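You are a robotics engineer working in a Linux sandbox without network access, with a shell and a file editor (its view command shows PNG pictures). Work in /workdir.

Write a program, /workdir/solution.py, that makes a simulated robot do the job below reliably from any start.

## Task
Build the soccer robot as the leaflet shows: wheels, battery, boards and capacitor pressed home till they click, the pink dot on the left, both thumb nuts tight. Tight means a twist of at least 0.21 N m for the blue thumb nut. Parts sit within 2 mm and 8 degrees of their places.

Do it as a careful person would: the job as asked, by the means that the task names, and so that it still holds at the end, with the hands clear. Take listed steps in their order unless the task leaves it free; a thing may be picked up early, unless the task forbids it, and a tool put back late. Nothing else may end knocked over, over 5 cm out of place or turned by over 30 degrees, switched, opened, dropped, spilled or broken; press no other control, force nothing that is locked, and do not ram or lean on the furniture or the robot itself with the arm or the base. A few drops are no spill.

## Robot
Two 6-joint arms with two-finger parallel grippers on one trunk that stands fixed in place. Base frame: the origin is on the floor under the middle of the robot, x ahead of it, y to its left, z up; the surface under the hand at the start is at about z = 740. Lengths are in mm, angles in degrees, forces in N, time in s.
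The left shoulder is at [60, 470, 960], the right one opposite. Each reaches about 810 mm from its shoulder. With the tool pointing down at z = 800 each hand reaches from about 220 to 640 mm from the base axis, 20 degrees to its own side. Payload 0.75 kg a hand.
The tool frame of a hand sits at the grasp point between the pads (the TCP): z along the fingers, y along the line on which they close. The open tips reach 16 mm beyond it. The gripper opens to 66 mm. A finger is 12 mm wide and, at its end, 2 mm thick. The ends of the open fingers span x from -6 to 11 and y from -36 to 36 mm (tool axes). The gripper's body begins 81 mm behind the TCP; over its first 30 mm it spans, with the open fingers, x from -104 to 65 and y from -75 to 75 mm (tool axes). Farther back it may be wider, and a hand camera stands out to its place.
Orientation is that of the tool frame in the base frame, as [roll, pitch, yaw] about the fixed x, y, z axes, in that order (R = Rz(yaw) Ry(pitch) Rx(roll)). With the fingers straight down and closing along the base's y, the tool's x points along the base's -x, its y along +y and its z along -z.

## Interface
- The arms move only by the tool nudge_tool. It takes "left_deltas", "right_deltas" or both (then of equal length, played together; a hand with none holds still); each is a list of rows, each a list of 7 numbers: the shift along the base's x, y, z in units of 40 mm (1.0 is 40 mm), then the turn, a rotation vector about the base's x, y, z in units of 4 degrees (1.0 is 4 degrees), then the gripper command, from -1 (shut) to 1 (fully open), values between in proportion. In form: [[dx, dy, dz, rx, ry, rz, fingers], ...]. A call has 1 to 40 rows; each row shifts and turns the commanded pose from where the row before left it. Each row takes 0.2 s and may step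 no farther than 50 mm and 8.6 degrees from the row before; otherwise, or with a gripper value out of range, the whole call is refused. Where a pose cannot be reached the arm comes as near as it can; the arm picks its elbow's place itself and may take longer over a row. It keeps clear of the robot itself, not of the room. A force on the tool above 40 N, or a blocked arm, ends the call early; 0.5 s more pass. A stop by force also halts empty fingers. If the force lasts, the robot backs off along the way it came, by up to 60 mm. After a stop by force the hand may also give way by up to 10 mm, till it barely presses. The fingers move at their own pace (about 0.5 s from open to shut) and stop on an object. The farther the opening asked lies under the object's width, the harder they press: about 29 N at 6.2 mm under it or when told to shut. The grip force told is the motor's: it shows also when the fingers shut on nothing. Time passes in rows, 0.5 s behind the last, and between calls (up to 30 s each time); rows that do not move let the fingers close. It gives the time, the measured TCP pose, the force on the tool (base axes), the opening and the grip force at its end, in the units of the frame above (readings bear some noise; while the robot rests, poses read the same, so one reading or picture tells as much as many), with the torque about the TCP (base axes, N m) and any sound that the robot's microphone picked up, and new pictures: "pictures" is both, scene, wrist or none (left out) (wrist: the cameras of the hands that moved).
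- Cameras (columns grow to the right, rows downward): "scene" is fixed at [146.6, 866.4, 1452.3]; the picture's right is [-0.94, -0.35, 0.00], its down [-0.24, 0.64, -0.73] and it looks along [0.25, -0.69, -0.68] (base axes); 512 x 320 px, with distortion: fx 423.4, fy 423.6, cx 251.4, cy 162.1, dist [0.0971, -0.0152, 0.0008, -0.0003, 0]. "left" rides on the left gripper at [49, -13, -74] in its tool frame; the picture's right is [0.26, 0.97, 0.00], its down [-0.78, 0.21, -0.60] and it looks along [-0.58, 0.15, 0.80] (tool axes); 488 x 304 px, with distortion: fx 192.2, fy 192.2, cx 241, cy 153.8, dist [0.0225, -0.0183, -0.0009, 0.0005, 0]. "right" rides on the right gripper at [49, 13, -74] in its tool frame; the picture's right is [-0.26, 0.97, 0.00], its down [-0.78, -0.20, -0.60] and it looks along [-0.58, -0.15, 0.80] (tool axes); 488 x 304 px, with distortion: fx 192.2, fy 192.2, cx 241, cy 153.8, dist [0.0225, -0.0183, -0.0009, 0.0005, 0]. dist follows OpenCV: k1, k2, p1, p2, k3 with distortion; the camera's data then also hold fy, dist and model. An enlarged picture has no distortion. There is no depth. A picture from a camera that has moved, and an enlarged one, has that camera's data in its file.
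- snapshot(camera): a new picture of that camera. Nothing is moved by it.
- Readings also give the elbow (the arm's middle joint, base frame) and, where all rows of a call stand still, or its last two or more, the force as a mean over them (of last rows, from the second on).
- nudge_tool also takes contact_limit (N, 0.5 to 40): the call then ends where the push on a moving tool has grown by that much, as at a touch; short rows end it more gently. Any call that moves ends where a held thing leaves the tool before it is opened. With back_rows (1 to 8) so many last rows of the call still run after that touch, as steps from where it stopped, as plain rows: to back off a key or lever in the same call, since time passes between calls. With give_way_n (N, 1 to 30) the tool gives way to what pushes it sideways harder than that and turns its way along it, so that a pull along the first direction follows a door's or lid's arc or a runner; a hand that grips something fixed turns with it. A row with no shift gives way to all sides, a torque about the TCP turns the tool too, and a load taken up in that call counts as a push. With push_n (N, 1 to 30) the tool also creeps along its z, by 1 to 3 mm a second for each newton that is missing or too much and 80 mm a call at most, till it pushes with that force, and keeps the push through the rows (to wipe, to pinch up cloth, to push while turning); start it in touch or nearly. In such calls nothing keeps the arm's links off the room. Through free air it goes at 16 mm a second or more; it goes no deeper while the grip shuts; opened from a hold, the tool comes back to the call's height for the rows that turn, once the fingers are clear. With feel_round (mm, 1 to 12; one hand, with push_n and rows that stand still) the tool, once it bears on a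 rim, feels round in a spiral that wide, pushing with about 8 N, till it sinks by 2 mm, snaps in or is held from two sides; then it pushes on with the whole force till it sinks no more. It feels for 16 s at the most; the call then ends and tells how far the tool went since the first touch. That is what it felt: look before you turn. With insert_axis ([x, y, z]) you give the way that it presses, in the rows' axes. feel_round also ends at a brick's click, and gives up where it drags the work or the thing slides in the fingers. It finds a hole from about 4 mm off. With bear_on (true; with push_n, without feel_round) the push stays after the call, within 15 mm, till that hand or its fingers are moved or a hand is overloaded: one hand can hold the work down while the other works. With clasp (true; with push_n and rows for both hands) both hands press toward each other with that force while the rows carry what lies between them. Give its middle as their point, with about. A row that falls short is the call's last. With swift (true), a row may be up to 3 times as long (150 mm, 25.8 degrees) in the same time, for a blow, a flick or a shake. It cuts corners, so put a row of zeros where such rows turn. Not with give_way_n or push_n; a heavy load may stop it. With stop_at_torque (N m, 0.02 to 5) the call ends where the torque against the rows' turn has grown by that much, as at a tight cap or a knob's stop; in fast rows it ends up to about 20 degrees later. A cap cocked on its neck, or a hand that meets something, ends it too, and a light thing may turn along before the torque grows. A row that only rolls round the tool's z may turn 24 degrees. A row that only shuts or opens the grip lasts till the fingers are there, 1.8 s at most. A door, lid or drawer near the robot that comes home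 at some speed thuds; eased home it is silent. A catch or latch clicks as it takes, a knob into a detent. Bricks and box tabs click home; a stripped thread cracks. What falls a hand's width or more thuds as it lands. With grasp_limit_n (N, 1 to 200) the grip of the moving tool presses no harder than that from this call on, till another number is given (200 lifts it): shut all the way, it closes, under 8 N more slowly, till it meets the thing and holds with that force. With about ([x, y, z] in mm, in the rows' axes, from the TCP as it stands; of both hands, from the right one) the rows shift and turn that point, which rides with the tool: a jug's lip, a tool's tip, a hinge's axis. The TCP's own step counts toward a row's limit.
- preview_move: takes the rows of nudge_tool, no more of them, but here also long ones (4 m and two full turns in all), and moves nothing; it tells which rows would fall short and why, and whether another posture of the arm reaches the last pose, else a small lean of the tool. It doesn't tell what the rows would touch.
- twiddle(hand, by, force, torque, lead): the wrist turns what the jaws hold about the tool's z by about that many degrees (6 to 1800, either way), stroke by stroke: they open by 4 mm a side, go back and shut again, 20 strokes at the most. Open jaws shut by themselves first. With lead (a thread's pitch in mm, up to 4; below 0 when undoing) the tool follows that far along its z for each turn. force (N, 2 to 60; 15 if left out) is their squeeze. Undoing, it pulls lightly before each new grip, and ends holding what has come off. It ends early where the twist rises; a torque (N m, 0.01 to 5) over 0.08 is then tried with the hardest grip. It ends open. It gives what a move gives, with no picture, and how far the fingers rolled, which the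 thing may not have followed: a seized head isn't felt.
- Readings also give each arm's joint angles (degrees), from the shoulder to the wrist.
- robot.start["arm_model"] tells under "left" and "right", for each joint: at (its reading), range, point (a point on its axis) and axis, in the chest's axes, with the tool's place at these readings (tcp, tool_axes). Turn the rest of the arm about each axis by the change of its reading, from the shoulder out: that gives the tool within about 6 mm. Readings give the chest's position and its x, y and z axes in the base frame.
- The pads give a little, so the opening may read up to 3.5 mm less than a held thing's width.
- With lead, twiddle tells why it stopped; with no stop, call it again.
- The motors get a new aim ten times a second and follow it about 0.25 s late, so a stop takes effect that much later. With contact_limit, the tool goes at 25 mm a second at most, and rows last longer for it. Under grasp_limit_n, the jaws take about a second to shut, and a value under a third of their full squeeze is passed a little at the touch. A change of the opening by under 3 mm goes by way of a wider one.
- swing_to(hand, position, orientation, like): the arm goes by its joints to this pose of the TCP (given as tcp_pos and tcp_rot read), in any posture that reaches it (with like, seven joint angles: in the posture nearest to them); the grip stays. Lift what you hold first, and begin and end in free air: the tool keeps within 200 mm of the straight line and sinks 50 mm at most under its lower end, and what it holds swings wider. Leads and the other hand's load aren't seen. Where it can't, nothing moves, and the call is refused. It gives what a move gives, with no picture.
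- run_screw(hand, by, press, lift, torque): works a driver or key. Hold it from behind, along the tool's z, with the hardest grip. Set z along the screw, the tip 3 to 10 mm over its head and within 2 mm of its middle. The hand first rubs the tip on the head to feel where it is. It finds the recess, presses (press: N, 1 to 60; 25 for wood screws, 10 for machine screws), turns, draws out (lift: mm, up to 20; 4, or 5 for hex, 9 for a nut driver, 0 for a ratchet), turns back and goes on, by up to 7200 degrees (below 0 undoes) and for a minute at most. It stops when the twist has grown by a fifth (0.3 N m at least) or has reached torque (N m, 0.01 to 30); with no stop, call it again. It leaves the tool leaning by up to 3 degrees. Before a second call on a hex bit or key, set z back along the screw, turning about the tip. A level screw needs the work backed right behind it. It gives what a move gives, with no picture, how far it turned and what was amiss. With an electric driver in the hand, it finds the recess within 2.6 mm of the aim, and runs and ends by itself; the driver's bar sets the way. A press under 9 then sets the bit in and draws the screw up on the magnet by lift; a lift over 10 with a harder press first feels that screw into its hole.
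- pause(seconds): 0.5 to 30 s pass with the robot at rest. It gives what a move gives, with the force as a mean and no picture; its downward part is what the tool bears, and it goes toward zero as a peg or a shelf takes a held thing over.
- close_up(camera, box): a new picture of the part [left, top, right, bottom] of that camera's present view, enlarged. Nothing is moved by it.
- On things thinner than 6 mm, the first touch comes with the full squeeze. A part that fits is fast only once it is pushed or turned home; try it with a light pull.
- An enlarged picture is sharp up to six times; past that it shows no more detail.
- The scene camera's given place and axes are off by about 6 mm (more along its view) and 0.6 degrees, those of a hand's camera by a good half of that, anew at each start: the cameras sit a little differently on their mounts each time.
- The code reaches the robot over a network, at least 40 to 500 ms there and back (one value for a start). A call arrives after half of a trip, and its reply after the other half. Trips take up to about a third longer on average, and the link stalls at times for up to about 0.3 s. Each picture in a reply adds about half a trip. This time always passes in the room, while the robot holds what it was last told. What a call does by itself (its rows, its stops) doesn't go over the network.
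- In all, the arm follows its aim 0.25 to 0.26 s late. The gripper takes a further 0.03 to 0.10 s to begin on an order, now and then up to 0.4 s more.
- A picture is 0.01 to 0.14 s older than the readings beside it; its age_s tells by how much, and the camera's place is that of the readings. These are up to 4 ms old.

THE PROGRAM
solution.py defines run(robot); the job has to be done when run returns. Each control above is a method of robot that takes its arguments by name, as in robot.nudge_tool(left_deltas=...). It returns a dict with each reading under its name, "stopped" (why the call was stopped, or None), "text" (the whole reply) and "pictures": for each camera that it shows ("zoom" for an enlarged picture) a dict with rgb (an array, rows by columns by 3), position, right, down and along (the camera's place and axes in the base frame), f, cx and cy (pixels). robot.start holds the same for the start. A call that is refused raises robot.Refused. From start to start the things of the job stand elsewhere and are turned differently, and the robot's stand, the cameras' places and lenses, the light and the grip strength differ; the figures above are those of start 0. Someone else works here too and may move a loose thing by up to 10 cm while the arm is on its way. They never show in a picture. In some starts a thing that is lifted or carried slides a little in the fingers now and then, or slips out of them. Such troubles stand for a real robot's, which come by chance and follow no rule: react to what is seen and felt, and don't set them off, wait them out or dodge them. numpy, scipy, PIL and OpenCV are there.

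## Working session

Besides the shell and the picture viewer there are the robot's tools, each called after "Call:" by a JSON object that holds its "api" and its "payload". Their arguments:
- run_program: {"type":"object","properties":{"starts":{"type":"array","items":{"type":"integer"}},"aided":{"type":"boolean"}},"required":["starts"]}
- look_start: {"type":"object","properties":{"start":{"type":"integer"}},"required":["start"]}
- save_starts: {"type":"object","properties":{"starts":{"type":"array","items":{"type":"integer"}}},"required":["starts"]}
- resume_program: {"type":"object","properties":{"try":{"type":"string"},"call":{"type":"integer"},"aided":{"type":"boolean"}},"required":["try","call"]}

Start 0 reads:
clock: 0.0
left_tcp_pos: [385.7, 272.5, 1041.7]
left_tcp_rot: [179.6, -0.3, 180.0]
left_force: [0.1, -0.9, -0.2]
left_ft_torque: [0.0, -0.02, 0.0]
left_grip_width: 65.9
left_grip_force: 0.0
left_joint angles: [31.3, 4.4, 0.0, 88.1, -0.1, 88.0, 31.2]
left_elbow: [131.1, 427.1, 1253.9]
right_tcp_pos: [342.0, -89.7, 980.4]
right_tcp_rot: [-179.5, -0.4, -179.9]
right_force: [-1.0, -1.0, 0.1]
right_ft_torque: [-0.05, 0.02, 0.02]
right_grip_width: 65.9
right_grip_force: 0.1
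right_joint angles: [53.4, 24.2, 0.0, 71.4, 0.1, 85.1, 53.2]
right_elbow: [165.8, -327.9, 1209.0]
chest position: [0.1, -0.0, 960.0]
chest axes: [[1.0, 0.0, 0.0], [0.0, 1.0, 0.0], [0.0, 0.0, 1.0]]
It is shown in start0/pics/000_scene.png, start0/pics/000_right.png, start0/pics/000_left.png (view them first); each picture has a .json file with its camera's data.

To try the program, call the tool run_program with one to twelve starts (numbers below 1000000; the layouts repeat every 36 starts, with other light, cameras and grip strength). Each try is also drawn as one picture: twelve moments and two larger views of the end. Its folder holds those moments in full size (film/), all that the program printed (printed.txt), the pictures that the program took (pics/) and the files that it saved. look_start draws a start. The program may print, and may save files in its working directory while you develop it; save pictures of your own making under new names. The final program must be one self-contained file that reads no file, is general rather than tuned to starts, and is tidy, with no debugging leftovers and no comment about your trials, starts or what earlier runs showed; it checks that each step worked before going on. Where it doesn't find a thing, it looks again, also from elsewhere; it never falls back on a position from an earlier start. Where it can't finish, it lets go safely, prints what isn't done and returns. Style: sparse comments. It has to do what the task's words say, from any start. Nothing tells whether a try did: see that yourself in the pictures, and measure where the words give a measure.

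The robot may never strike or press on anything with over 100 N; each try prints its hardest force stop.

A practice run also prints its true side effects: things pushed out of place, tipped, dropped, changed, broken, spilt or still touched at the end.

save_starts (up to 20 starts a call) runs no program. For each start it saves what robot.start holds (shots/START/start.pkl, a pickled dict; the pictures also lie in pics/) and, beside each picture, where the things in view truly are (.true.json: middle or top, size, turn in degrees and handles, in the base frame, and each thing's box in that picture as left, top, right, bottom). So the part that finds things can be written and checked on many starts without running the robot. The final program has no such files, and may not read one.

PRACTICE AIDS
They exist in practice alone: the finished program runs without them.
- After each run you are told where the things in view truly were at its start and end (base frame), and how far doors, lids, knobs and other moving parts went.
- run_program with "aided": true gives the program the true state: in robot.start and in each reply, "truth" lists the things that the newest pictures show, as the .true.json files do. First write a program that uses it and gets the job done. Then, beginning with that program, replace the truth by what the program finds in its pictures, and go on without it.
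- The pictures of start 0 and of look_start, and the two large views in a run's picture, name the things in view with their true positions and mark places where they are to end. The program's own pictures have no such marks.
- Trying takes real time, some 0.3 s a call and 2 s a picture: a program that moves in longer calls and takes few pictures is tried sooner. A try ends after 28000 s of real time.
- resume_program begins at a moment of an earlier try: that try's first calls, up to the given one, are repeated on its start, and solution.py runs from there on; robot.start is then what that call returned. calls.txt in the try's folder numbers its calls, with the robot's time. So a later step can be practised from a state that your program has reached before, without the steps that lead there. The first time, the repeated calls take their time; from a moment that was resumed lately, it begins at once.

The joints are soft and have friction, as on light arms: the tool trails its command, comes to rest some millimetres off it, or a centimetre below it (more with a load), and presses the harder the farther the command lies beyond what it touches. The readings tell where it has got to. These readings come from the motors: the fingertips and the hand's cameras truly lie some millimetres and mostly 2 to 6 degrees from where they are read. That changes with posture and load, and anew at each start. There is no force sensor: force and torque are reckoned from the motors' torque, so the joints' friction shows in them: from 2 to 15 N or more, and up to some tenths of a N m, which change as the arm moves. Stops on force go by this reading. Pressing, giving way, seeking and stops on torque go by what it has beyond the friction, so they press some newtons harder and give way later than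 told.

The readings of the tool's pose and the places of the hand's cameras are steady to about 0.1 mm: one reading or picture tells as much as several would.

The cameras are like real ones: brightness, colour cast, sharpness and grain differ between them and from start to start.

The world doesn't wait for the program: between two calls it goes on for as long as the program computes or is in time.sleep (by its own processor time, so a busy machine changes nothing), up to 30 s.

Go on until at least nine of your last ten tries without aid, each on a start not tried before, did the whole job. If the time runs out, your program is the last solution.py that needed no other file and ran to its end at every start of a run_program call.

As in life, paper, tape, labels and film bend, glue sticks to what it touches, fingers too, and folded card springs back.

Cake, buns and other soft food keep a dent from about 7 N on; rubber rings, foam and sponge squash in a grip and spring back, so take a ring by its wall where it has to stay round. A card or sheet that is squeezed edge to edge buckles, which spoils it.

```bash
cd /workdir; ls -laR . | head -50; cat start0/pics/*.json; nproc; free -g; python3 -c "import sys, numpy, scipy, cv2; print(sys.version, numpy.__version__, scipy.__version__, cv2.__version__)"
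```

```text
.:
total 16
drwxr-xr-x  4 agent agent 4096 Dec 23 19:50 .
drwxr-xr-x 22 root  root  4096 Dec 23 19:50 ..
drwxr-xr-x  2 agent agent 4096 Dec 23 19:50 pics
drwxr-xr-x  3 agent agent 4096 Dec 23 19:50 start0

./pics:
total 8
drwxr-xr-x 2 agent agent 4096 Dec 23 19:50 .
drwxr-xr-x 4 agent agent 4096 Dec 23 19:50 ..

./start0:
total 12
drwxr-xr-x 3 agent agent 4096 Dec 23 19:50 .
drwxr-xr-x 4 agent agent 4096 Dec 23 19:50 ..
drwxr-xr-x 2 agent agent 4096 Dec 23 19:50 pics

./start0/pics:
total 728
drwxr-xr-x 2 agent agent   4096 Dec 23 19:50 .
drwxr-xr-x 3 agent agent   4096 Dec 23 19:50 ..
-rw-r--r-- 1 agent agent    273 Jan  1  1970 000_left.json
-rw-r--r-- 1 agent agent 246839 Jan  1  1970 000_left.png
-rw-r--r-- 1 agent agent    275 Jan  1  1970 000_right.json
-rw-r--r-- 1 agent agent 210808 Jan  1  1970 000_right.png
-rw-r--r-- 1 agent agent    275 Jan  1  1970 000_scene.json
-rw-r--r-- 1 agent agent 260987 Jan  1  1970 000_scene.png
{"position": [336.7, 257.9, 1115.7], "right": [-0.2544, 0.967, 0.0077], "down": [0.7793, 0.2003, 0.5939], "along": [0.5728, 0.157, -0.8046], "f": 192.2, "cx": 241.0, "cy": 153.8, "fy": 192.2, "dist": [0.0225, -0.0183, -0.0009, 0.0005, 0], "model": "radial", "age_s": 0.109}{"position": [293.7, -76.5, 1054.8], "right": [0.2546, 0.967, -0.0106], "down": [0.7802, -0.199, 0.5931], "along": [0.5714, -0.1592, -0.8051], "f": 192.2, "cx": 241.0, "cy": 153.8, "fy": 192.2, "dist": [0.0225, -0.0183, -0.0009, 0.0005, 0], "model": "radial", "age_s": 0.112}{"position": [146.6, 866.4, 1452.3], "right": [-0.938, -0.3466, 0.0], "down": [-0.2367, 0.6404, -0.7306], "along": [0.2533, -0.6853, -0.6828], "f": 423.4, "cx": 251.4, "cy": 162.1, "fy": 423.6, "dist": [0.0971, -0.0152, 0.0008, -0.0003, 0], "model": "radial", "age_s": 0.123}2
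               total        used        free      shared  buff/cache   available
Mem:               3           0           3           0           0           3
Swap:              0           0           0
3.13.15 (main, Aug  5 2026, 12:25:43) [GCC 15.3.0] 2.3.5 1.16.1 4.12.0
```

View /workdir/start0/pics/000_scene.png

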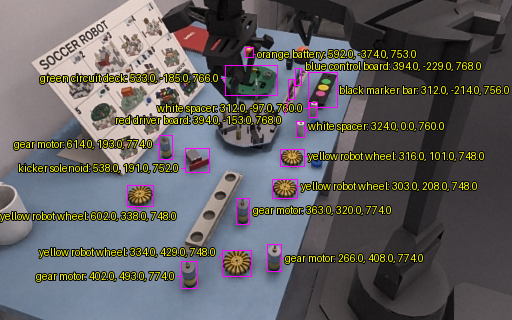

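View /workdir/start0/pics/000_right.png

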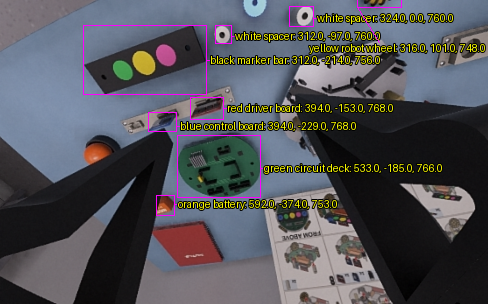

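View /workdir/start0/pics/000_left.png

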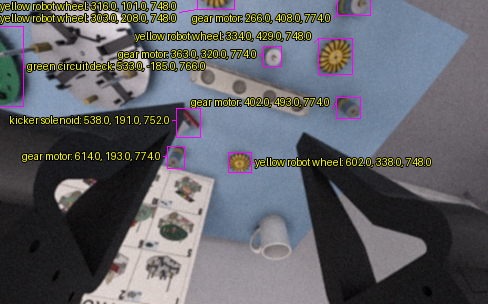

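Call:
{"api": "save_starts", "payload": {"starts": [0,1,2,3,4,5,6,7,8,9,10,11,12,13,14,15,16,17,18,19]}}

```text
shots/0: start.pkl, pics/000_scene.true.json, pics/000_right.true.json, pics/000_left.true.json
shots/1: start.pkl, pics/000_scene.true.json, pics/000_right.true.json, pics/000_left.true.json
shots/2: start.pkl, pics/000_scene.true.json, pics/000_right.true.json, pics/000_left.true.json
shots/3: start.pkl, pics/000_scene.true.json, pics/000_right.true.json, pics/000_left.true.json
shots/4: start.pkl, pics/000_scene.true.json, pics/000_right.true.json, pics/000_left.true.json
shots/5: start.pkl, pics/000_scene.true.json, pics/000_right.true.json, pics/000_left.true.json
shots/6: start.pkl, pics/000_scene.true.json, pics/000_right.true.json, pics/000_left.true.json
shots/7: start.pkl, pics/000_scene.true.json, pics/000_right.true.json, pics/000_left.true.json
shots/8: start.pkl, pics/000_scene.true.json, pics/000_right.true.json, pics/000_left.true.json
shots/9: start.pkl, pics/000_scene.true.json, pics/000_right.true.json, pics/000_left.true.json
shots/10: start.pkl, pics/000_scene.true.json, pics/000_right.true.json, pics/000_left.true.json
shots/11: start.pkl, pics/000_scene.true.json, pics/000_right.true.json, pics/000_left.true.json
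shots/12: start.pkl, pics/000_scene.true.json, pics/000_right.true.json, pics/000_left.true.json
shots/13: start.pkl, pics/000_scene.true.json, pics/000_right.true.json, pics/000_left.true.json
shots/14: start.pkl, pics/000_scene.true.json, pics/000_right.true.json, pics/000_left.true.json
shots/15: start.pkl, pics/000_scene.true.json, pics/000_right.true.json, pics/000_left.true.json
shots/16: start.pkl, pics/000_scene.true.json, pics/000_right.true.json, pics/000_left.true.json
shots/17: start.pkl, pics/000_scene.true.json, pics/000_right.true.json, pics/000_left.true.json
shots/18: start.pkl, pics/000_scene.true.json, pics/000_right.true.json, pics/000_left.true.json
shots/19: start.pkl, pics/000_scene.true.json, pics/000_right.true.json, pics/000_left.true.json
```

Call:
{"api": "look_start", "payload": {"start": 1}}

```text
clock: 0.0
left_tcp_pos: [319.0, 154.0, 1046.3]
left_tcp_rot: [179.6, -0.5, 180.0]
left_force: [-0.2, -0.1, 0.4]
left_ft_torque: [-0.03, 0.0, 0.01]
left_grip_width: 66.0
left_grip_force: 0.1
left_joint angles: [50.6, 10.0, 0.0, 79.8, 0.1, 90.8, 50.5]
left_elbow: [130.0, 383.9, 1245.1]
right_tcp_pos: [341.2, -94.1, 980.3]
right_tcp_rot: [-179.4, -0.4, -179.9]
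right_force: [-0.9, -0.6, -0.7]
right_ft_torque: [-0.01, 0.02, -0.01]
right_grip_width: 66.0
right_grip_force: 0.2
right_joint angles: [53.2, 23.4, 0.0, 72.7, 0.0, 84.7, 53.1]
right_elbow: [163.9, -331.1, 1211.9]
chest position: [-0.2, -0.0, 960.1]
chest axes: [[1.0, 0.0, 0.0], [0.0, 1.0, 0.0], [0.0, 0.0, 1.0]]
pictures: runs/002_start1/pics/000_scene.png, runs/002_start1/pics/000_right.png, runs/002_start1/pics/000_left.png
```

```bash
cd /workdir; ls -R shots/0; cat shots/0/pics/000_scene.true.json; echo; python3 -c "
import pickle
d=pickle.load(open('shots/0/start.pkl','rb'))
for k,v in d.items():
    if k=='pictures':
        for c,p in v.items(): print(c,{a:(b if a!='rgb' else b.shape) for a,b in p.items()})
    else: print(k,repr(v))
"
```

```text
shots/0:
pics
start.pkl

shots/0/pics:
000_left.json
000_left.png
000_left.true.json
000_right.json
000_right.png
000_right.true.json
000_scene.json
000_scene.png
000_scene.true.json
{"time_s": 0.0, "things": [{"name": "gear motor", "centre": [363.0, 320.0, 774.0], "size": [25.0, 25.0, 68.0], "yaw": -22.0, "tilt": 0, "foot_top_z": [740.0, 808.0], "box": [236, 198, 249, 224]}, {"name": "gear motor", "centre": [266.0, 408.0, 774.0], "size": [25.0, 25.0, 68.0], "yaw": 68.0, "tilt": 0, "foot_top_z": [740.0, 808.0], "box": [267, 244, 281, 271]}, {"name": "gear motor", "centre": [402.0, 493.0, 774.0], "size": [25.0, 25.0, 68.0], "yaw": 175.0, "tilt": 0, "foot_top_z": [740.0, 808.0], "box": [181, 261, 197, 288]}, {"name": "gear motor", "centre": [614.0, 193.0, 774.0], "size": [25.0, 25.0, 68.0], "yaw": 171.0, "tilt": 0, "foot_top_z": [740.0, 808.0], "box": [159, 135, 172, 159]}, {"name": "kicker solenoid", "centre": [538.0, 191.0, 752.0], "size": [52.0, 52.0, 24.0], "yaw": -128.0, "tilt": 0, "foot_top_z": [740.0, 764.0], "box":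 [185, 148, 209, 172]}, {"name": "green circuit deck", "centre": [533.0, -185.0, 766.0], "size": [164.0, 148.0, 20.0], "yaw": -90.0, "tilt": 0, "foot_top_z": [756.0, 776.0], "box": [225, 65, 277, 95]}, {"name": "black marker bar", "centre": [312.0, -214.0, 756.0], "size": [164.0, 44.0, 8.0], "yaw": -91.0, "tilt": 0, "foot_top_z": [752.0, 760.0], "box": [308, 72, 337, 107]}, {"name": "white spacer", "centre": [324.0, 0.0, 760.0], "size": [18.0, 18.0, 40.0], "yaw": 126.0, "tilt": 0, "foot_top_z": [740.0, 780.0], "box": [296, 121, 304, 137]}, {"name": "white spacer", "centre": [312.0, -97.0, 760.0], "size": [18.0, 18.0, 40.0], "yaw": -149.0, "tilt": 0, "foot_top_z": [740.0, 780.0], "box": [309, 102, 317, 117]}, {"name": "yellow robot wheel", "centre": [316.0, 101.0, 748.0], "size": [56.0, 56.0, 16.0], "yaw": 0.0, "tilt": 0, "foot_top_z": [740.0, 756.0], "box": [280, 149, 304, 166]}, {"name": "yellow robot wheel", "centre": [303.0, 208.0, 748.0], "size": [56.0, 56.0, 16.0], "yaw": -36.0, "tilt": 0, "foot_top_z": [740.0, 756.0], "box": [272, 179, 297, 198]}, {"name": "yellow robot wheel", "centre": [334.0, 429.0, 748.0], "size": [56.0, 56.0, 16.0], "yaw": -77.0, "tilt": 0, "foot_top_z": [740.0, 756.0], "box": [222, 250, 251, 276]}, {"name": "yellow robot wheel", "centre": [602.0, 338.0, 748.0], "size": [56.0, 56.0, 16.0], "yaw": 90.0, "tilt": 0, "foot_top_z": [740.0, 756.0], "box": [127, 185, 153, 206]}, {"name": "orange battery", "centre": [592.0, -374.0, 753.0], "size": [75.0, 32.0, 26.0], "yaw": -86.0, "tilt": 0, "foot_top_z": [740.0, 766.0], "box": [245, 47, 253, 57]}, {"name": "red driver board", "centre": [394.0, -153.0, 768.0], "size": [48.0, 8.0, 48.0], "yaw": -90.0, "tilt": 0, "foot_top_z": [744.0, 792.0], "box": [288, 79, 294, 99]}, {"name": "blue control board", "centre":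 [394.0, -229.0, 768.0], "size": [36.0, 8.0, 48.0], "yaw": -90.0, "tilt": 0, "foot_top_z": [744.0, 792.0], "box": [295, 68, 301, 85]}]}
stopped None
text 'clock: 0.0\nleft_tcp_pos: [385.7, 272.5, 1041.7]\nleft_tcp_rot: [179.6, -0.3, 180.0]\nleft_force: [0.1, -0.9, -0.2]\nleft_ft_torque: [0.0, -0.02, 0.0]\nleft_grip_width: 65.9\nleft_grip_force: 0.0\nleft_joint angles: [31.3, 4.4, 0.0, 88.1, -0.1, 88.0, 31.2]\nleft_elbow: [131.1, 427.1, 1253.9]\nright_tcp_pos: [342.0, -89.7, 980.4]\nright_tcp_rot: [-179.5, -0.4, -179.9]\nright_force: [-1.0, -1.0, 0.1]\nright_ft_torque: [-0.05, 0.02, 0.02]\nright_grip_width: 65.9\nright_grip_force: 0.1\nright_joint angles: [53.4, 24.2, 0.0, 71.4, 0.1, 85.1, 53.2]\nright_elbow: [165.8, -327.9, 1209.0]\nchest position: [0.1, -0.0, 960.0]\nchest axes: [[1.0, 0.0, 0.0], [0.0, 1.0, 0.0], [0.0, 0.0, 1.0]]'
clock 0.0
left_tcp_pos [385.7, 272.5, 1041.7]
left_tcp_rot [179.6, -0.3, 180.0]
left_force [0.1, -0.9, -0.2]
left_ft_torque [0.0, -0.02, 0.0]
left_grip_width 65.9
left_grip_force 0.0
left_joint angles [31.3, 4.4, 0.0, 88.1, -0.1, 88.0, 31.2]
left_elbow [131.1, 427.1, 1253.9]
right_tcp_pos [342.0, -89.7, 980.4]
right_tcp_rot [-179.5, -0.4, -179.9]
right_force [-1.0, -1.0, 0.1]
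right_ft_torque [-0.05, 0.02, 0.02]
right_grip_width 65.9
right_grip_force 0.1
right_joint angles [53.4, 24.2, 0.0, 71.4, 0.1, 85.1, 53.2]
right_elbow [165.8, -327.9, 1209.0]
chest position [0.1, -0.0, 960.0]
chest axes [[1.0, 0.0, 0.0], [0.0, 1.0, 0.0], [0.0, 0.0, 1.0]]
scene {'position': array([ 146.6,  866.4, 1452.3]), 'right': array([-0.938 , -0.3466,  0.    ]), 'down': array([-0.2367,  0.6404, -0.7306]), 'along': array([ 0.2533, -0.6853, -0.6828]), 'f': 423.4, 'cx': 251.4, 'cy': 162.1, 'fy': 423.6, 'dist': array([ 0.0971, -0.0152,  0.0008, -0.0003,  0.    ]), 'model': 'radial', 'age_s': 0.123, 'rgb': (320, 512, 3)}
right {'position': array([ 293.7,  -76.5, 1054.8]), 'right': array([ 0.2546,  0.967 , -0.0106]), 'down': array([ 0.7802, -0.199 ,  0.5931]), 'along': array([ 0.5714, -0.1592, -0.8051]), 'f': 192.2, 'cx': 241.0, 'cy': 153.8, 'fy': 192.2, 'dist': array([ 0.0225, -0.0183, -0.0009,  0.0005,  0.    ]), 'model': 'radial', 'age_s': 0.112, 'rgb': (304, 488, 3)}
left {'position': array([ 336.7,  257.9, 1115.7]), 'right': array([-0.2544,  0.967 ,  0.0077]), 'down': array([0.7793, 0.2003, 0.5939]), 'along': array([ 0.5728,  0.157 , -0.8046]), 'f': 192.2, 'cx': 241.0, 'cy': 153.8, 'fy': 192.2, 'dist': array([ 0.0225, -0.0183, -0.0009,  0.0005,  0.    ]), 'model': 'radial', 'age_s': 0.109, 'rgb': (304, 488, 3)}
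arm_model {'left': {'at': [31.28, 4.45, 0.0, 88.07, -0.12, 87.99, 31.2], 'range': [[-175.0, 175.0], [-104.0, 70.0], [0.0, 0.0], [2.0, 178.0], [-175.0, 175.0], [-105.0, 126.0], [-175.0, 175.0]], 'point': [[60.0, 470.0, -48.0], [60.0, 470.0, 0.0], [60.0, 470.0, 0.0], [130.6, 427.1, 294.5], [301.4, 323.3, 285.7], [386.7, 271.5, 281.3], [386.1, 272.1, 176.6]], 'axis': [[0.0, 0.0, -1.0], [0.5193, 0.8546, 0.0], [0.0, 0.0, 0.0], [0.5193, 0.8546, 0.0], [-0.8538, 0.5188, 0.0439], [0.5193, 0.8546, 0.0022], [0.0063, -0.0064, 1.0]], 'slides': [False, False, False, False, False, False, False], 'tcp': [385.6, 272.7, 81.6], 'tool_axes': [[-1.0, 0.0007, 0.0055], [0.0007, 1.0, 0.0064], [-0.0055, 0.0064, -1.0]]}, 'right': {'at': [53.41, 24.2, 0.0, 71.39, 0.06, 85.12, 53.23], 'range': [[-175.0, 175.0], [-104.0, 70.0], [0.0, 0.0], [2.0, 178.0], [-175.0, 175.0], [-105.0, 126.0], [-175.0, 175.0]], 'point': [[60.0, -470.0, -48.1], [60.0, -470.0, 0.0], [60.0, -470.0, 0.0], [165.7, -327.7, 249.2], [284.3, -167.8, 229.8], [343.6, -87.9, 220.0], [342.8, -88.9, 115.3]], 'axis': [[0.0, 0.0, 1.0], [-0.803, 0.596, 0.0], [0.0, 0.0, 0.0], [-0.803, 0.596, 0.0], [0.5932, 0.7992, -0.0973], [-0.8029, 0.5961, 0.0011], [-0.0082, -0.0092, -0.9999]], 'slides': [False, False, False, False, False, False, False], 'tcp': [342.1, -89.7, 20.3], 'tool_axes': [[-1.0, -0.0023, 0.0074], [-0.0023, 1.0, -0.0092], [-0.0074, -0.0092, -0.9999]]}}
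```

View /workdir/runs/002_start1/pics/000_scene.png

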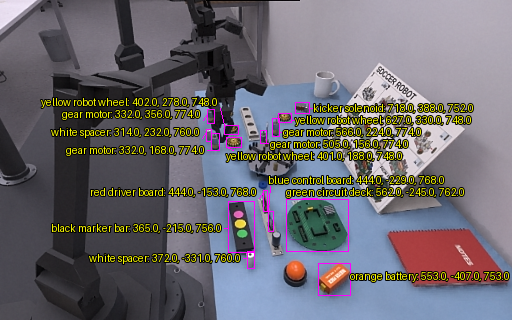

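```bash
cd /workdir; mkdir -p v; python3 -c "
import cv2, numpy as np
for s in (0,1):
    im=cv2.imread(f'shots/{s}/pics/000_scene.png'); cv2.imwrite(f'v/s{s}.png',cv2.resize(im,None,fx=3,fy=3,interpolation=cv2.INTER_CUBIC))
ims=[cv2.imread(f'shots/{s}/pics/000_scene.png') for s in range(2,14)]
cv2.imwrite('v/all.png',np.vstack([np.hstack(ims[i*3:i*3+3]) for i in range(4)]))
"
```

```text
(no output)
```

View /workdir/v/s0.png

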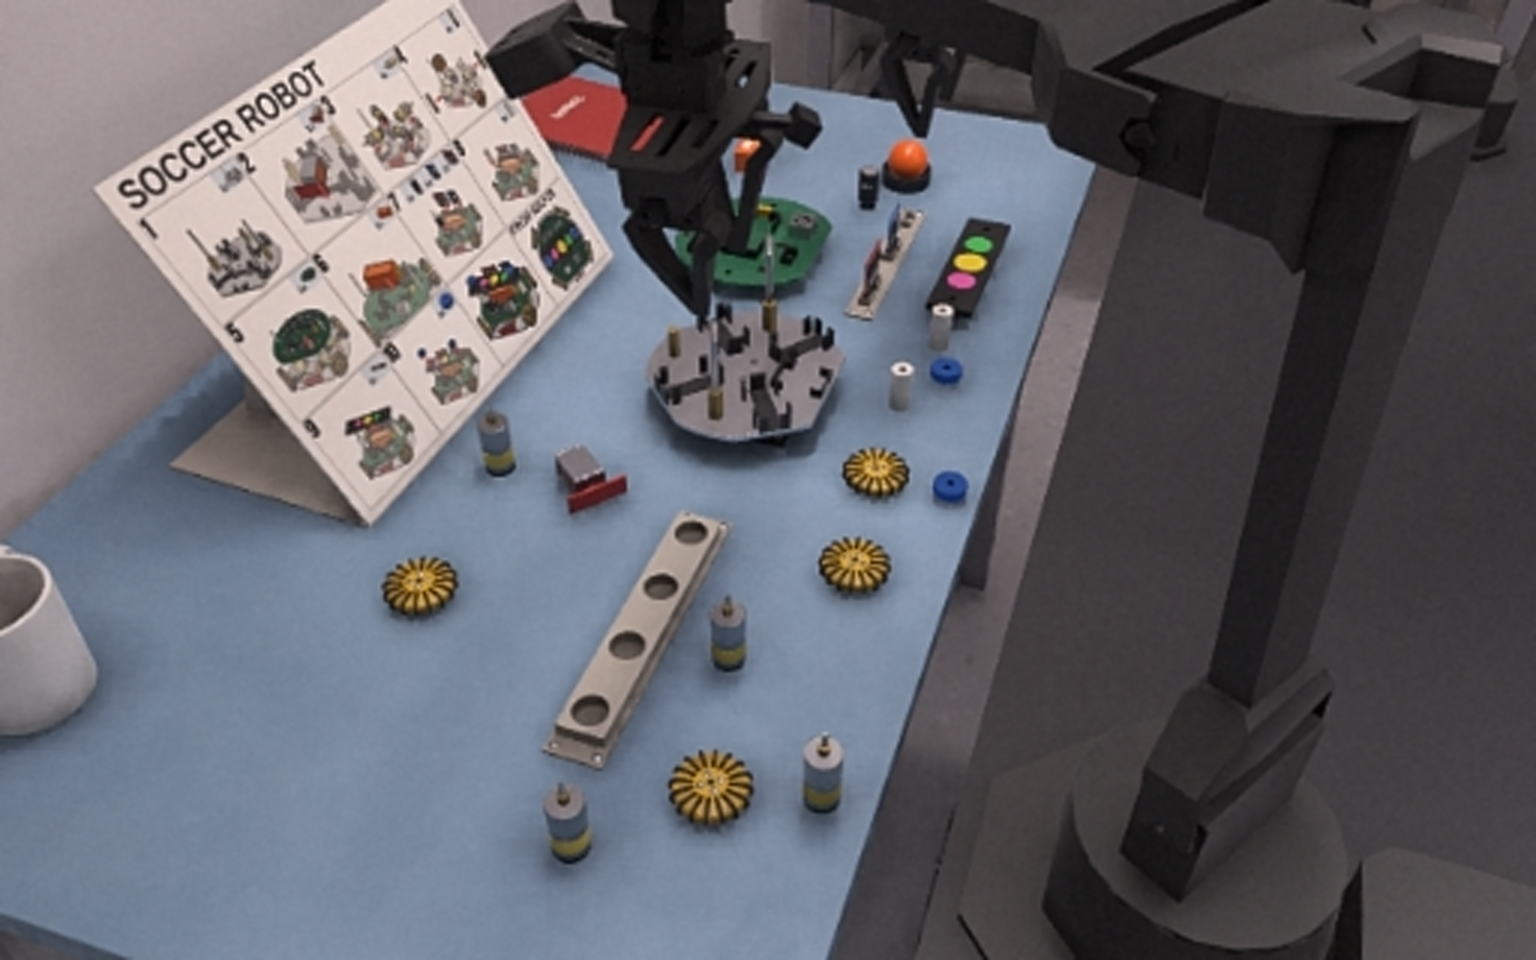

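View /workdir/v/all.png

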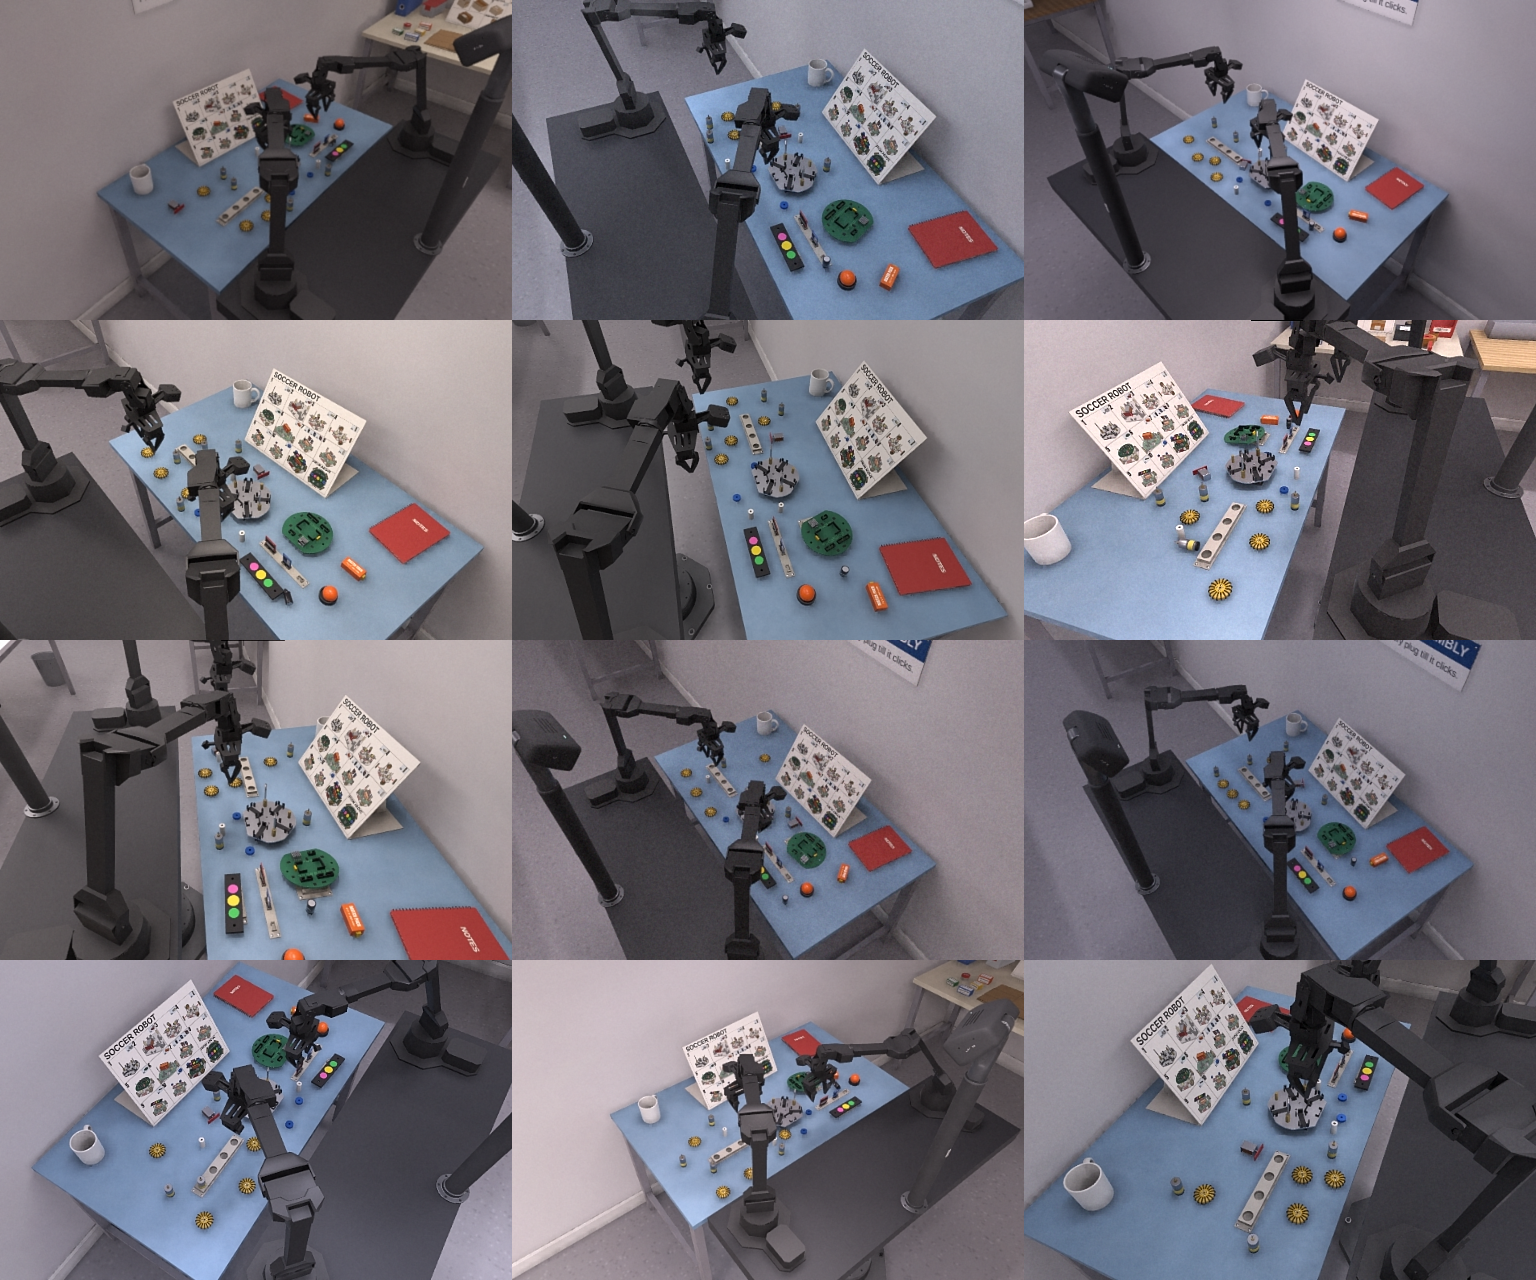

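```bash
cd /workdir; python3 -c "
import json
for s in range(20):
    seen={}
    for c in ('scene','left','right'):
        for t in json.load(open(f'shots/{s}/pics/000_{c}.true.json'))['things']:
            seen[(t['name'],tuple(t['centre']))]=t
    print('---',s)
    if s<8:
      for k,t in sorted(seen.items()): print('  ',t['name'],t['centre'],t['size'],t['yaw'],t['tilt'],t['foot_top_z'],{a:b for a,b in t.items() if a not in ('name','centre','size','yaw','tilt','foot_top_z','box')})
"
```

```text
--- 0
   black marker bar [312.0, -214.0, 756.0] [164.0, 44.0, 8.0] -91.0 0 [752.0, 760.0] {}
   blue control board [394.0, -229.0, 768.0] [36.0, 8.0, 48.0] -90.0 0 [744.0, 792.0] {}
   gear motor [266.0, 408.0, 774.0] [25.0, 25.0, 68.0] 68.0 0 [740.0, 808.0] {}
   gear motor [363.0, 320.0, 774.0] [25.0, 25.0, 68.0] -22.0 0 [740.0, 808.0] {}
   gear motor [402.0, 493.0, 774.0] [25.0, 25.0, 68.0] 175.0 0 [740.0, 808.0] {}
   gear motor [614.0, 193.0, 774.0] [25.0, 25.0, 68.0] 171.0 0 [740.0, 808.0] {}
   green circuit deck [533.0, -185.0, 766.0] [164.0, 148.0, 20.0] -90.0 0 [756.0, 776.0] {}
   kicker solenoid [538.0, 191.0, 752.0] [52.0, 52.0, 24.0] -128.0 0 [740.0, 764.0] {}
   orange battery [592.0, -374.0, 753.0] [75.0, 32.0, 26.0] -86.0 0 [740.0, 766.0] {}
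   red driver board [394.0, -153.0, 768.0] [48.0, 8.0, 48.0] -90.0 0 [744.0, 792.0] {}
   white spacer [312.0, -97.0, 760.0] [18.0, 18.0, 40.0] -149.0 0 [740.0, 780.0] {}
   white spacer [324.0, 0.0, 760.0] [18.0, 18.0, 40.0] 126.0 0 [740.0, 780.0] {}
   yellow robot wheel [303.0, 208.0, 748.0] [56.0, 56.0, 16.0] -36.0 0 [740.0, 756.0] {}
   yellow robot wheel [316.0, 101.0, 748.0] [56.0, 56.0, 16.0] 0.0 0 [740.0, 756.0] {}
   yellow robot wheel [334.0, 429.0, 748.0] [56.0, 56.0, 16.0] -77.0 0 [740.0, 756.0] {}
   yellow robot wheel [602.0, 338.0, 748.0] [56.0, 56.0, 16.0] 90.0 0 [740.0, 756.0] {}
--- 1
   black marker bar [365.0, -215.0, 756.0] [164.0, 44.0, 8.0] -90.0 0 [752.0, 760.0] {}
   blue control board [444.0, -229.0, 768.0] [36.0, 8.0, 48.0] -90.0 0 [744.0, 792.0] {}
   gear motor [332.0, 168.0, 774.0] [25.0, 25.0, 68.0] 88.0 0 [740.0, 808.0] {}
   gear motor [332.0, 356.0, 774.0] [25.0, 25.0, 68.0] 5.0 0 [740.0, 808.0] {}
   gear motor [505.0, 156.0, 774.0] [25.0, 25.0, 68.0] -176.0 0 [740.0, 808.0] {}
   gear motor [566.0, 224.0, 774.0] [25.0, 25.0, 68.0] 70.0 0 [740.0, 808.0] {}
   green circuit deck [562.0, -245.0, 762.0] [164.0, 148.0, 20.0] 93.0 9 [739.0, 785.0] {}
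   kicker solenoid [718.0, 388.0, 752.0] [52.0, 52.0, 24.0] 66.0 0 [740.0, 764.0] {}
   orange battery [553.0, -407.0, 753.0] [75.0, 32.0, 26.0] -152.0 0 [740.0, 766.0] {}
   red driver board [444.0, -153.0, 768.0] [48.0, 8.0, 48.0] -90.0 0 [744.0, 792.0] {}
   white spacer [314.0, 232.0, 760.0] [18.0, 18.0, 40.0] -145.0 0 [740.0, 780.0] {}
   white spacer [372.0, -331.0, 760.0] [18.0, 18.0, 40.0] 128.0 0 [740.0, 780.0] {}
   yellow robot wheel [400.0, 398.0, 748.0] [56.0, 56.0, 16.0] 91.0 0 [740.0, 756.0] {}
   yellow robot wheel [401.0, 188.0, 748.0] [56.0, 56.0, 16.0] 153.0 0 [740.0, 756.0] {}
   yellow robot wheel [402.0, 278.0, 748.0] [56.0, 56.0, 16.0] -103.0 0 [740.0, 756.0] {}
   yellow robot wheel [627.0, 330.0, 748.0] [56.0, 56.0, 16.0] -33.0 0 [740.0, 756.0] {}
--- 2
   black marker bar [314.0, -315.0, 756.0] [164.0, 44.0, 8.0] -91.0 0 [752.0, 760.0] {}
   blue control board [394.0, -329.0, 768.0] [36.0, 8.0, 48.0] -90.0 0 [744.0, 792.0] {}
   gear motor [274.0, -160.0, 774.0] [25.0, 25.0, 68.0] -103.0 0 [740.0, 808.0] {}
   gear motor [274.0, 104.0, 774.0] [25.0, 25.0, 68.0] -96.0 0 [740.0, 808.0] {}
   gear motor [518.0, 162.0, 774.0] [25.0, 25.0, 68.0] 53.0 0 [740.0, 808.0] {}
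   gear motor [595.0, 144.0, 774.0] [25.0, 25.0, 68.0] 154.0 0 [740.0, 808.0] {}
   green circuit deck [533.0, -285.0, 766.0] [164.0, 148.0, 20.0] -90.0 0 [756.0, 776.0] {}
   kicker solenoid [619.0, 392.0, 752.0] [52.0, 52.0, 24.0] -87.0 0 [740.0, 764.0] {}
   orange battery [555.0, -439.0, 753.0] [75.0, 32.0, 26.0] 28.0 0 [740.0, 766.0] {}
   red driver board [394.0, -253.0, 768.0] [48.0, 8.0, 48.0] -90.0 0 [744.0, 792.0] {}
   white spacer [331.0, -169.0, 760.0] [18.0, 18.0, 40.0] -121.0 0 [740.0, 780.0] {}
   white spacer [584.0, -63.0, 760.0] [18.0, 18.0, 40.0] 129.0 0 [740.0, 780.0] {}
   yellow robot wheel [313.0, 190.0, 748.0] [56.0, 56.0, 16.0] -15.0 0 [740.0, 756.0] {}
   yellow robot wheel [343.0, 281.0, 748.0] [56.0, 56.0, 16.0] 164.0 0 [740.0, 756.0] {}
   yellow robot wheel [363.0, 109.0, 748.0] [56.0, 56.0, 16.0] -85.0 0 [740.0, 756.0] {}
   yellow robot wheel [597.0, 259.0, 748.0] [56.0, 56.0, 16.0] -93.0 0 [740.0, 756.0] {}
--- 3
   black marker bar [357.0, -212.0, 756.0] [164.0, 44.0, 8.0] -92.0 0 [752.0, 760.0] {}
   blue control board [444.0, -229.0, 768.0] [36.0, 8.0, 48.0] -90.0 0 [744.0, 792.0] {}
   gear motor [296.0, 338.0, 774.0] [25.0, 25.0, 68.0] 38.0 0 [740.0, 808.0] {}
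   gear motor [319.0, 413.0, 774.0] [25.0, 25.0, 68.0] -17.0 0 [740.0, 808.0] {}
   gear motor [632.0, 25.0, 774.0] [25.0, 25.0, 68.0] 142.0 0 [740.0, 808.0] {}
   gear motor [670.0, 337.0, 774.0] [25.0, 25.0, 68.0] 121.0 0 [740.0, 808.0] {}
   green circuit deck [575.0, -198.0, 766.0] [164.0, 148.0, 20.0] 21.0 0 [756.0, 776.0] {}
   kicker solenoid [568.0, 257.0, 752.0] [52.0, 52.0, 24.0] -9.0 0 [740.0, 764.0] {}
   orange battery [588.0, -419.0, 753.0] [75.0, 32.0, 26.0] 34.0 0 [740.0, 766.0] {}
   red driver board [444.0, -153.0, 768.0] [48.0, 8.0, 48.0] -90.0 0 [744.0, 792.0] {}
   white spacer [310.0, 180.0, 760.0] [18.0, 18.0, 40.0] -149.0 0 [740.0, 780.0] {}
   white spacer [612.0, 194.0, 760.0] [18.0, 18.0, 40.0] 29.0 0 [740.0, 780.0] {}
   yellow robot wheel [390.0, 211.0, 748.0] [56.0, 56.0, 16.0] -56.0 0 [740.0, 756.0] {}
   yellow robot wheel [392.0, 327.0, 748.0] [56.0, 56.0, 16.0] -1.0 0 [740.0, 756.0] {}
   yellow robot wheel [405.0, 439.0, 748.0] [56.0, 56.0, 16.0] -124.0 0 [740.0, 756.0] {}
   yellow robot wheel [613.0, 418.0, 748.0] [56.0, 56.0, 16.0] -112.0 0 [740.0, 756.0] {}
--- 4
   black capacitor [368.0, -281.0, 762.0] [22.0, 22.0, 45.0] -42.0 0 [740.0, 785.0] {}
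   black marker bar [310.0, -218.0, 756.0] [164.0, 44.0, 8.0] -87.0 0 [752.0, 760.0] {}
   blue control board [394.0, -229.0, 768.0] [36.0, 8.0, 48.0] -90.0 0 [744.0, 792.0] {}
   gear motor [514.0, 493.0, 774.0] [25.0, 25.0, 68.0] 149.0 0 [740.0, 808.0] {}
   gear motor [516.0, 333.0, 774.0] [25.0, 25.0, 68.0] -102.0 0 [740.0, 808.0] {}
   gear motor [698.0, 276.0, 774.0] [25.0, 25.0, 68.0] -18.0 0 [740.0, 808.0] {}
   green circuit deck [499.0, -188.0, 766.0] [164.0, 148.0, 20.0] -177.0 0 [756.0, 776.0] {}
   kicker solenoid [423.0, 172.0, 753.0] [52.0, 52.0, 24.0] 118.0 1 [740.0, 765.0] {}
   orange battery [546.0, -372.0, 753.0] [75.0, 32.0, 26.0] 118.0 0 [740.0, 766.0] {}
   red driver board [394.0, -153.0, 768.0] [48.0, 8.0, 48.0] -90.0 0 [744.0, 792.0] {}
   white spacer [290.0, 72.0, 760.0] [18.0, 18.0, 40.0] -111.0 0 [740.0, 780.0] {}
   white spacer [525.0, 173.0, 760.0] [18.0, 18.0, 40.0] 50.0 0 [740.0, 780.0] {}
   yellow robot wheel [289.0, 202.0, 748.0] [56.0, 56.0, 16.0] 29.0 0 [740.0, 756.0] {}
   yellow robot wheel [309.0, 364.0, 748.0] [56.0, 56.0, 16.0] 175.0 0 [740.0, 756.0] {}
   yellow robot wheel [350.0, 288.0, 748.0] [56.0, 56.0, 16.0] -93.0 0 [740.0, 756.0] {}
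   yellow robot wheel [356.0, 497.0, 748.0] [56.0, 56.0, 16.0] -70.0 0 [740.0, 756.0] {}
--- 5
   black marker bar [408.0, -162.0, 756.0] [164.0, 44.0, 8.0] -92.0 0 [752.0, 760.0] {}
   blue control board [494.0, -179.0, 768.0] [36.0, 8.0, 48.0] -90.0 0 [744.0, 792.0] {}
   gear motor [365.0, 214.0, 774.0] [25.0, 25.0, 68.0] -177.0 0 [740.0, 808.0] {}
   gear motor [478.0, 419.0, 774.0] [25.0, 25.0, 68.0] 38.0 0 [740.0, 808.0] {}
   gear motor [591.0, 398.0, 774.0] [25.0, 25.0, 68.0] 168.0 0 [740.0, 808.0] {}
   gear motor [696.0, 320.0, 774.0] [25.0, 25.0, 68.0] 61.0 0 [740.0, 808.0] {}
   green circuit deck [633.0, -135.0, 766.0] [164.0, 148.0, 20.0] -90.0 0 [756.0, 776.0] {}
   kicker solenoid [684.0, 177.0, 752.0] [52.0, 52.0, 24.0] -6.0 0 [740.0, 764.0] {}
   orange battery [641.0, -319.0, 753.0] [75.0, 32.0, 26.0] -88.0 0 [740.0, 766.0] {}
   red driver board [494.0, -103.0, 768.0] [48.0, 8.0, 48.0] -90.0 0 [744.0, 792.0] {}
   white spacer [448.0, -19.0, 760.0] [18.0, 18.0, 40.0] 6.0 0 [740.0, 780.0] {}
   white spacer [587.0, 216.0, 760.0] [18.0, 18.0, 40.0] -158.0 0 [740.0, 780.0] {}
   yellow robot wheel [397.0, 401.0, 748.0] [56.0, 56.0, 16.0] 38.0 0 [740.0, 756.0] {}
   yellow robot wheel [415.0, 528.0, 748.0] [56.0, 56.0, 16.0] -126.0 0 [740.0, 756.0] {}
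   yellow robot wheel [422.0, 255.0, 748.0] [56.0, 56.0, 16.0] -88.0 0 [740.0, 756.0] {}
   yellow robot wheel [613.0, 468.0, 748.0] [56.0, 56.0, 16.0] -159.0 0 [740.0, 756.0] {}
--- 6
   black marker bar [415.0, -215.0, 756.0] [164.0, 44.0, 8.0] -90.0 0 [752.0, 760.0] {}
   blue control board [494.0, -229.0, 768.0] [36.0, 8.0, 48.0] -90.0 0 [744.0, 792.0] {}
   gear motor [348.0, 275.0, 774.0] [25.0, 25.0, 68.0] 35.0 0 [740.0, 808.0] {}
   gear motor [375.0, 383.0, 774.0] [25.0, 25.0, 68.0] -51.0 0 [740.0, 808.0] {}
   gear motor [641.0, 508.0, 774.0] [25.0, 25.0, 68.0] 171.0 0 [740.0, 808.0] {}
   gear motor [689.0, 397.0, 774.0] [25.0, 25.0, 68.0] 153.0 0 [740.0, 808.0] {}
   green circuit deck [653.0, -219.0, 766.0] [164.0, 148.0, 20.0] -163.0 0 [756.0, 776.0] {}
   kicker solenoid [625.0, 252.0, 752.0] [52.0, 52.0, 24.0] -97.0 0 [740.0, 764.0] {}
   orange battery [708.0, -433.0, 753.0] [75.0, 32.0, 26.0] 84.0 0 [740.0, 766.0] {}
   red driver board [494.0, -153.0, 768.0] [48.0, 8.0, 48.0] -90.0 0 [744.0, 792.0] {}
   white spacer [431.0, -85.0, 760.0] [18.0, 18.0, 40.0] -14.0 0 [740.0, 780.0] {}
   white spacer [536.0, -86.0, 760.0] [18.0, 18.0, 40.0] -155.0 0 [740.0, 780.0] {}
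   yellow robot wheel [383.0, 198.0, 748.0] [56.0, 56.0, 16.0] 120.0 0 [740.0, 756.0] {}
   yellow robot wheel [441.0, 287.0, 748.0] [56.0, 56.0, 16.0] -94.0 0 [740.0, 756.0] {}
   yellow robot wheel [498.0, 533.0, 748.0] [56.0, 56.0, 16.0] -155.0 0 [740.0, 756.0] {}
   yellow robot wheel [602.0, 367.0, 748.0] [56.0, 56.0, 16.0] 101.0 0 [740.0, 756.0] {}
--- 7
   black marker bar [365.0, -215.0, 756.0] [164.0, 44.0, 8.0] -90.0 0 [752.0, 760.0] {}
   blue control board [444.0, -229.0, 768.0] [36.0, 8.0, 48.0] -90.0 0 [744.0, 792.0] {}
   gear motor [320.0, 156.0, 774.0] [25.0, 25.0, 68.0] -171.0 0 [740.0, 808.0] {}
   gear motor [547.0, 389.0, 752.0] [25.0, 25.0, 68.0] 94.0 90 [736.0, 769.0] {}
   gear motor [592.0, 208.0, 774.0] [25.0, 25.0, 68.0] -148.0 0 [740.0, 808.0] {}
   gear motor [705.0, 266.0, 774.0] [25.0, 25.0, 68.0] -88.0 0 [740.0, 808.0] {}
   green circuit deck [618.0, -177.0, 765.0] [164.0, 148.0, 20.0] 176.0 10 [739.0, 790.0] {}
   kicker solenoid [650.0, 105.0, 752.0] [52.0, 52.0, 24.0] 56.0 0 [740.0, 764.0] {}
   orange battery [566.0, -321.0, 753.0] [75.0, 32.0, 26.0] 11.0 0 [740.0, 766.0] {}
   red driver board [444.0, -153.0, 768.0] [48.0, 8.0, 48.0] -90.0 0 [744.0, 792.0] {}
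   white spacer [354.0, 13.0, 760.0] [18.0, 18.0, 40.0] 23.0 0 [740.0, 780.0] {}
   white spacer [576.0, 364.0, 760.0] [18.0, 18.0, 40.0] -110.0 0 [740.0, 780.0] {}
   yellow robot wheel [371.0, 319.0, 748.0] [56.0, 56.0, 16.0] 118.0 0 [740.0, 756.0] {}
   yellow robot wheel [404.0, 186.0, 748.0] [56.0, 56.0, 16.0] -60.0 0 [740.0, 756.0] {}
   yellow robot wheel [406.0, 479.0, 748.0] [56.0, 56.0, 16.0] 74.0 0 [740.0, 756.0] {}
   yellow robot wheel [592.0, 295.0, 748.0] [56.0, 56.0, 16.0] 156.0 0 [740.0, 756.0] {}
--- 8
--- 9
--- 10
--- 11
--- 12
--- 13
--- 14
--- 15
--- 16
--- 17
--- 18
--- 19
```

```bash
cd /workdir; cat > solution.py <<'EOF'
import numpy as np, cv2, pickle
from scipy.spatial.transform import Rotation as Rot

def run(robot):
    s = robot.start
    print([a for a in dir(robot) if not a.startswith('_')])
    r = robot.swing_to(hand='left', position=[380, 400, 1050], orientation=[180, 0, 180])
    print(r['text'])
    R = Rot.from_euler('y', -15, degrees=True) * Rot.from_euler('xyz', [180, 0, 180], degrees=True)
    r = robot.swing_to(hand='right', position=[500, 20, 1020], orientation=list(R.as_euler('xyz', degrees=True)))
    print(r['text'])
    r = robot.snapshot(camera='right')
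    print(r['text'])
    r = robot.snapshot(camera='scene')
    r = robot.close_up(camera='right', box=[150, 60, 340, 250])
    print(r['text'], {k: (v if k != 'rgb' else v.shape) for k, v in r['pictures']['zoom'].items()})
    r = robot.close_up(camera='scene', box=[30, 0, 210, 180])
    print(r['text'], {k: (v if k != 'rgb' else v.shape) for k, v in r['pictures']['zoom'].items()})
EOF
```

```text
(no output)
```

Call:
{"api": "run_program", "payload": {"starts": [0], "aided": true}}

```text
start 0: the program crashed; ended at 2 s after 2 calls; force stops 0; side effects: none; picture: runs/003_start0/film.png
truly, at the start (base frame, mm): gear motor middle [363.0, 320.0, 774.0], turned -22.0 degrees; gear motor middle [266.0, 408.0, 774.0], turned 68.0 degrees; gear motor middle [402.0, 493.0, 774.0], turned 175.0 degrees; gear motor middle [614.0, 193.0, 774.0], turned 171.0 degrees; kicker solenoid middle [538.0, 191.0, 752.0], turned -128.0 degrees; green circuit deck middle [533.0, -185.0, 766.0], turned -90.0 degrees; black marker bar middle [312.0, -214.0, 756.0], turned -91.0 degrees; white spacer middle [324.0, 0.0, 760.0], turned 126.0 degrees; white spacer middle [312.0, -97.0, 760.0], turned -149.0 degrees; yellow robot wheel middle [316.0, 101.0, 748.0], turned 0.0 degrees; yellow robot wheel middle [303.0, 208.0, 748.0], turned -36.0 degrees; yellow robot wheel middle [334.0, 429.0, 748.0], turned -77.0 degrees; yellow robot wheel middle [602.0, 338.0, 748.0], turned 90.0 degrees; orange battery middle [592.0, -374.0, 753.0], turned -86.0 degrees; red driver board middle [394.0, -153.0, 768.0], turned -90.0 degrees; blue control board middle [394.0, -229.0, 768.0], turned -90.0 degrees
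truly, at the end (base frame, mm): gear motor middle [363.0, 320.0, 774.0], turned -22.0 degrees; gear motor middle [266.0, 408.0, 774.0], turned 68.0 degrees; gear motor middle [402.0, 493.0, 774.0], turned 175.0 degrees; gear motor middle [614.0, 193.0, 774.0], turned 171.0 degrees; kicker solenoid middle [538.0, 191.0, 752.0], turned -128.0 degrees; green circuit deck middle [533.0, -185.0, 766.0], turned -90.0 degrees; black marker bar middle [312.0, -214.0, 756.0], turned -91.0 degrees; white spacer middle [324.0, 0.0, 760.0], turned 126.0 degrees; white spacer middle [312.0, -97.0, 760.0], turned -149.0 degrees; yellow robot wheel middle [316.0, 101.0, 748.0], turned 0.0 degrees; yellow robot wheel middle [303.0, 208.0, 748.0], turned -36.0 degrees; yellow robot wheel middle [334.0, 429.0, 748.0], turned -77.0 degrees; yellow robot wheel middle [602.0, 338.0, 748.0], turned 90.0 degrees; orange battery middle [592.0, -374.0, 753.0], turned -86.0 degrees; red driver board middle [394.0, -153.0, 768.0], turned -90.0 degrees; blue control board middle [394.0, -229.0, 768.0], turned -90.0 degrees
['Refused', 'start']
clock: 1.3
left_tcp_pos: [382.1, 397.7, 1040.1]
left_tcp_rot: [179.6, -1.5, -180.0]
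left_force: [8.7, -1.9, 3.6]
left_ft_torque: [0.02, 0.15, 0.0]
left_grip_width: 65.9
left_grip_force: 0.1
left_joint angles: [12.7, -4.4, 0.0, 98.9, -0.1, 87.1, 12.7]
left_elbow: [96.0, 461.9, 1264.1]
right_tcp_pos: [341.8, -89.8, 980.6]
right_tcp_rot: [-179.4, -0.5, -179.9]
right_force: [-3.8, -5.1, -2.5]
right_ft_torque: [0.23, -0.1, 0.02]
right_grip_width: 65.9
right_grip_force: 0.0
right_joint angles: [53.4, 24.2, 0.0, 71.3, 0.1, 85.2, 53.2]
right_elbow: [165.8, -327.9, 1209.0]
chest position: [0.1, -0.0, 960.0]
chest axes: [[1.0, 0.0, 0.0], [0.0, 1.0, 0.0], [0.0, 0.0, 1.0]]
Traceback (most recent call last):
  File "solution.py", line 10, in run
    r = robot.swing_to(hand='right', position=[500, 20, 1020], orientation=list(R.as_euler('xyz', degrees=True)))
Refused: it found no way there; nothing moved
```

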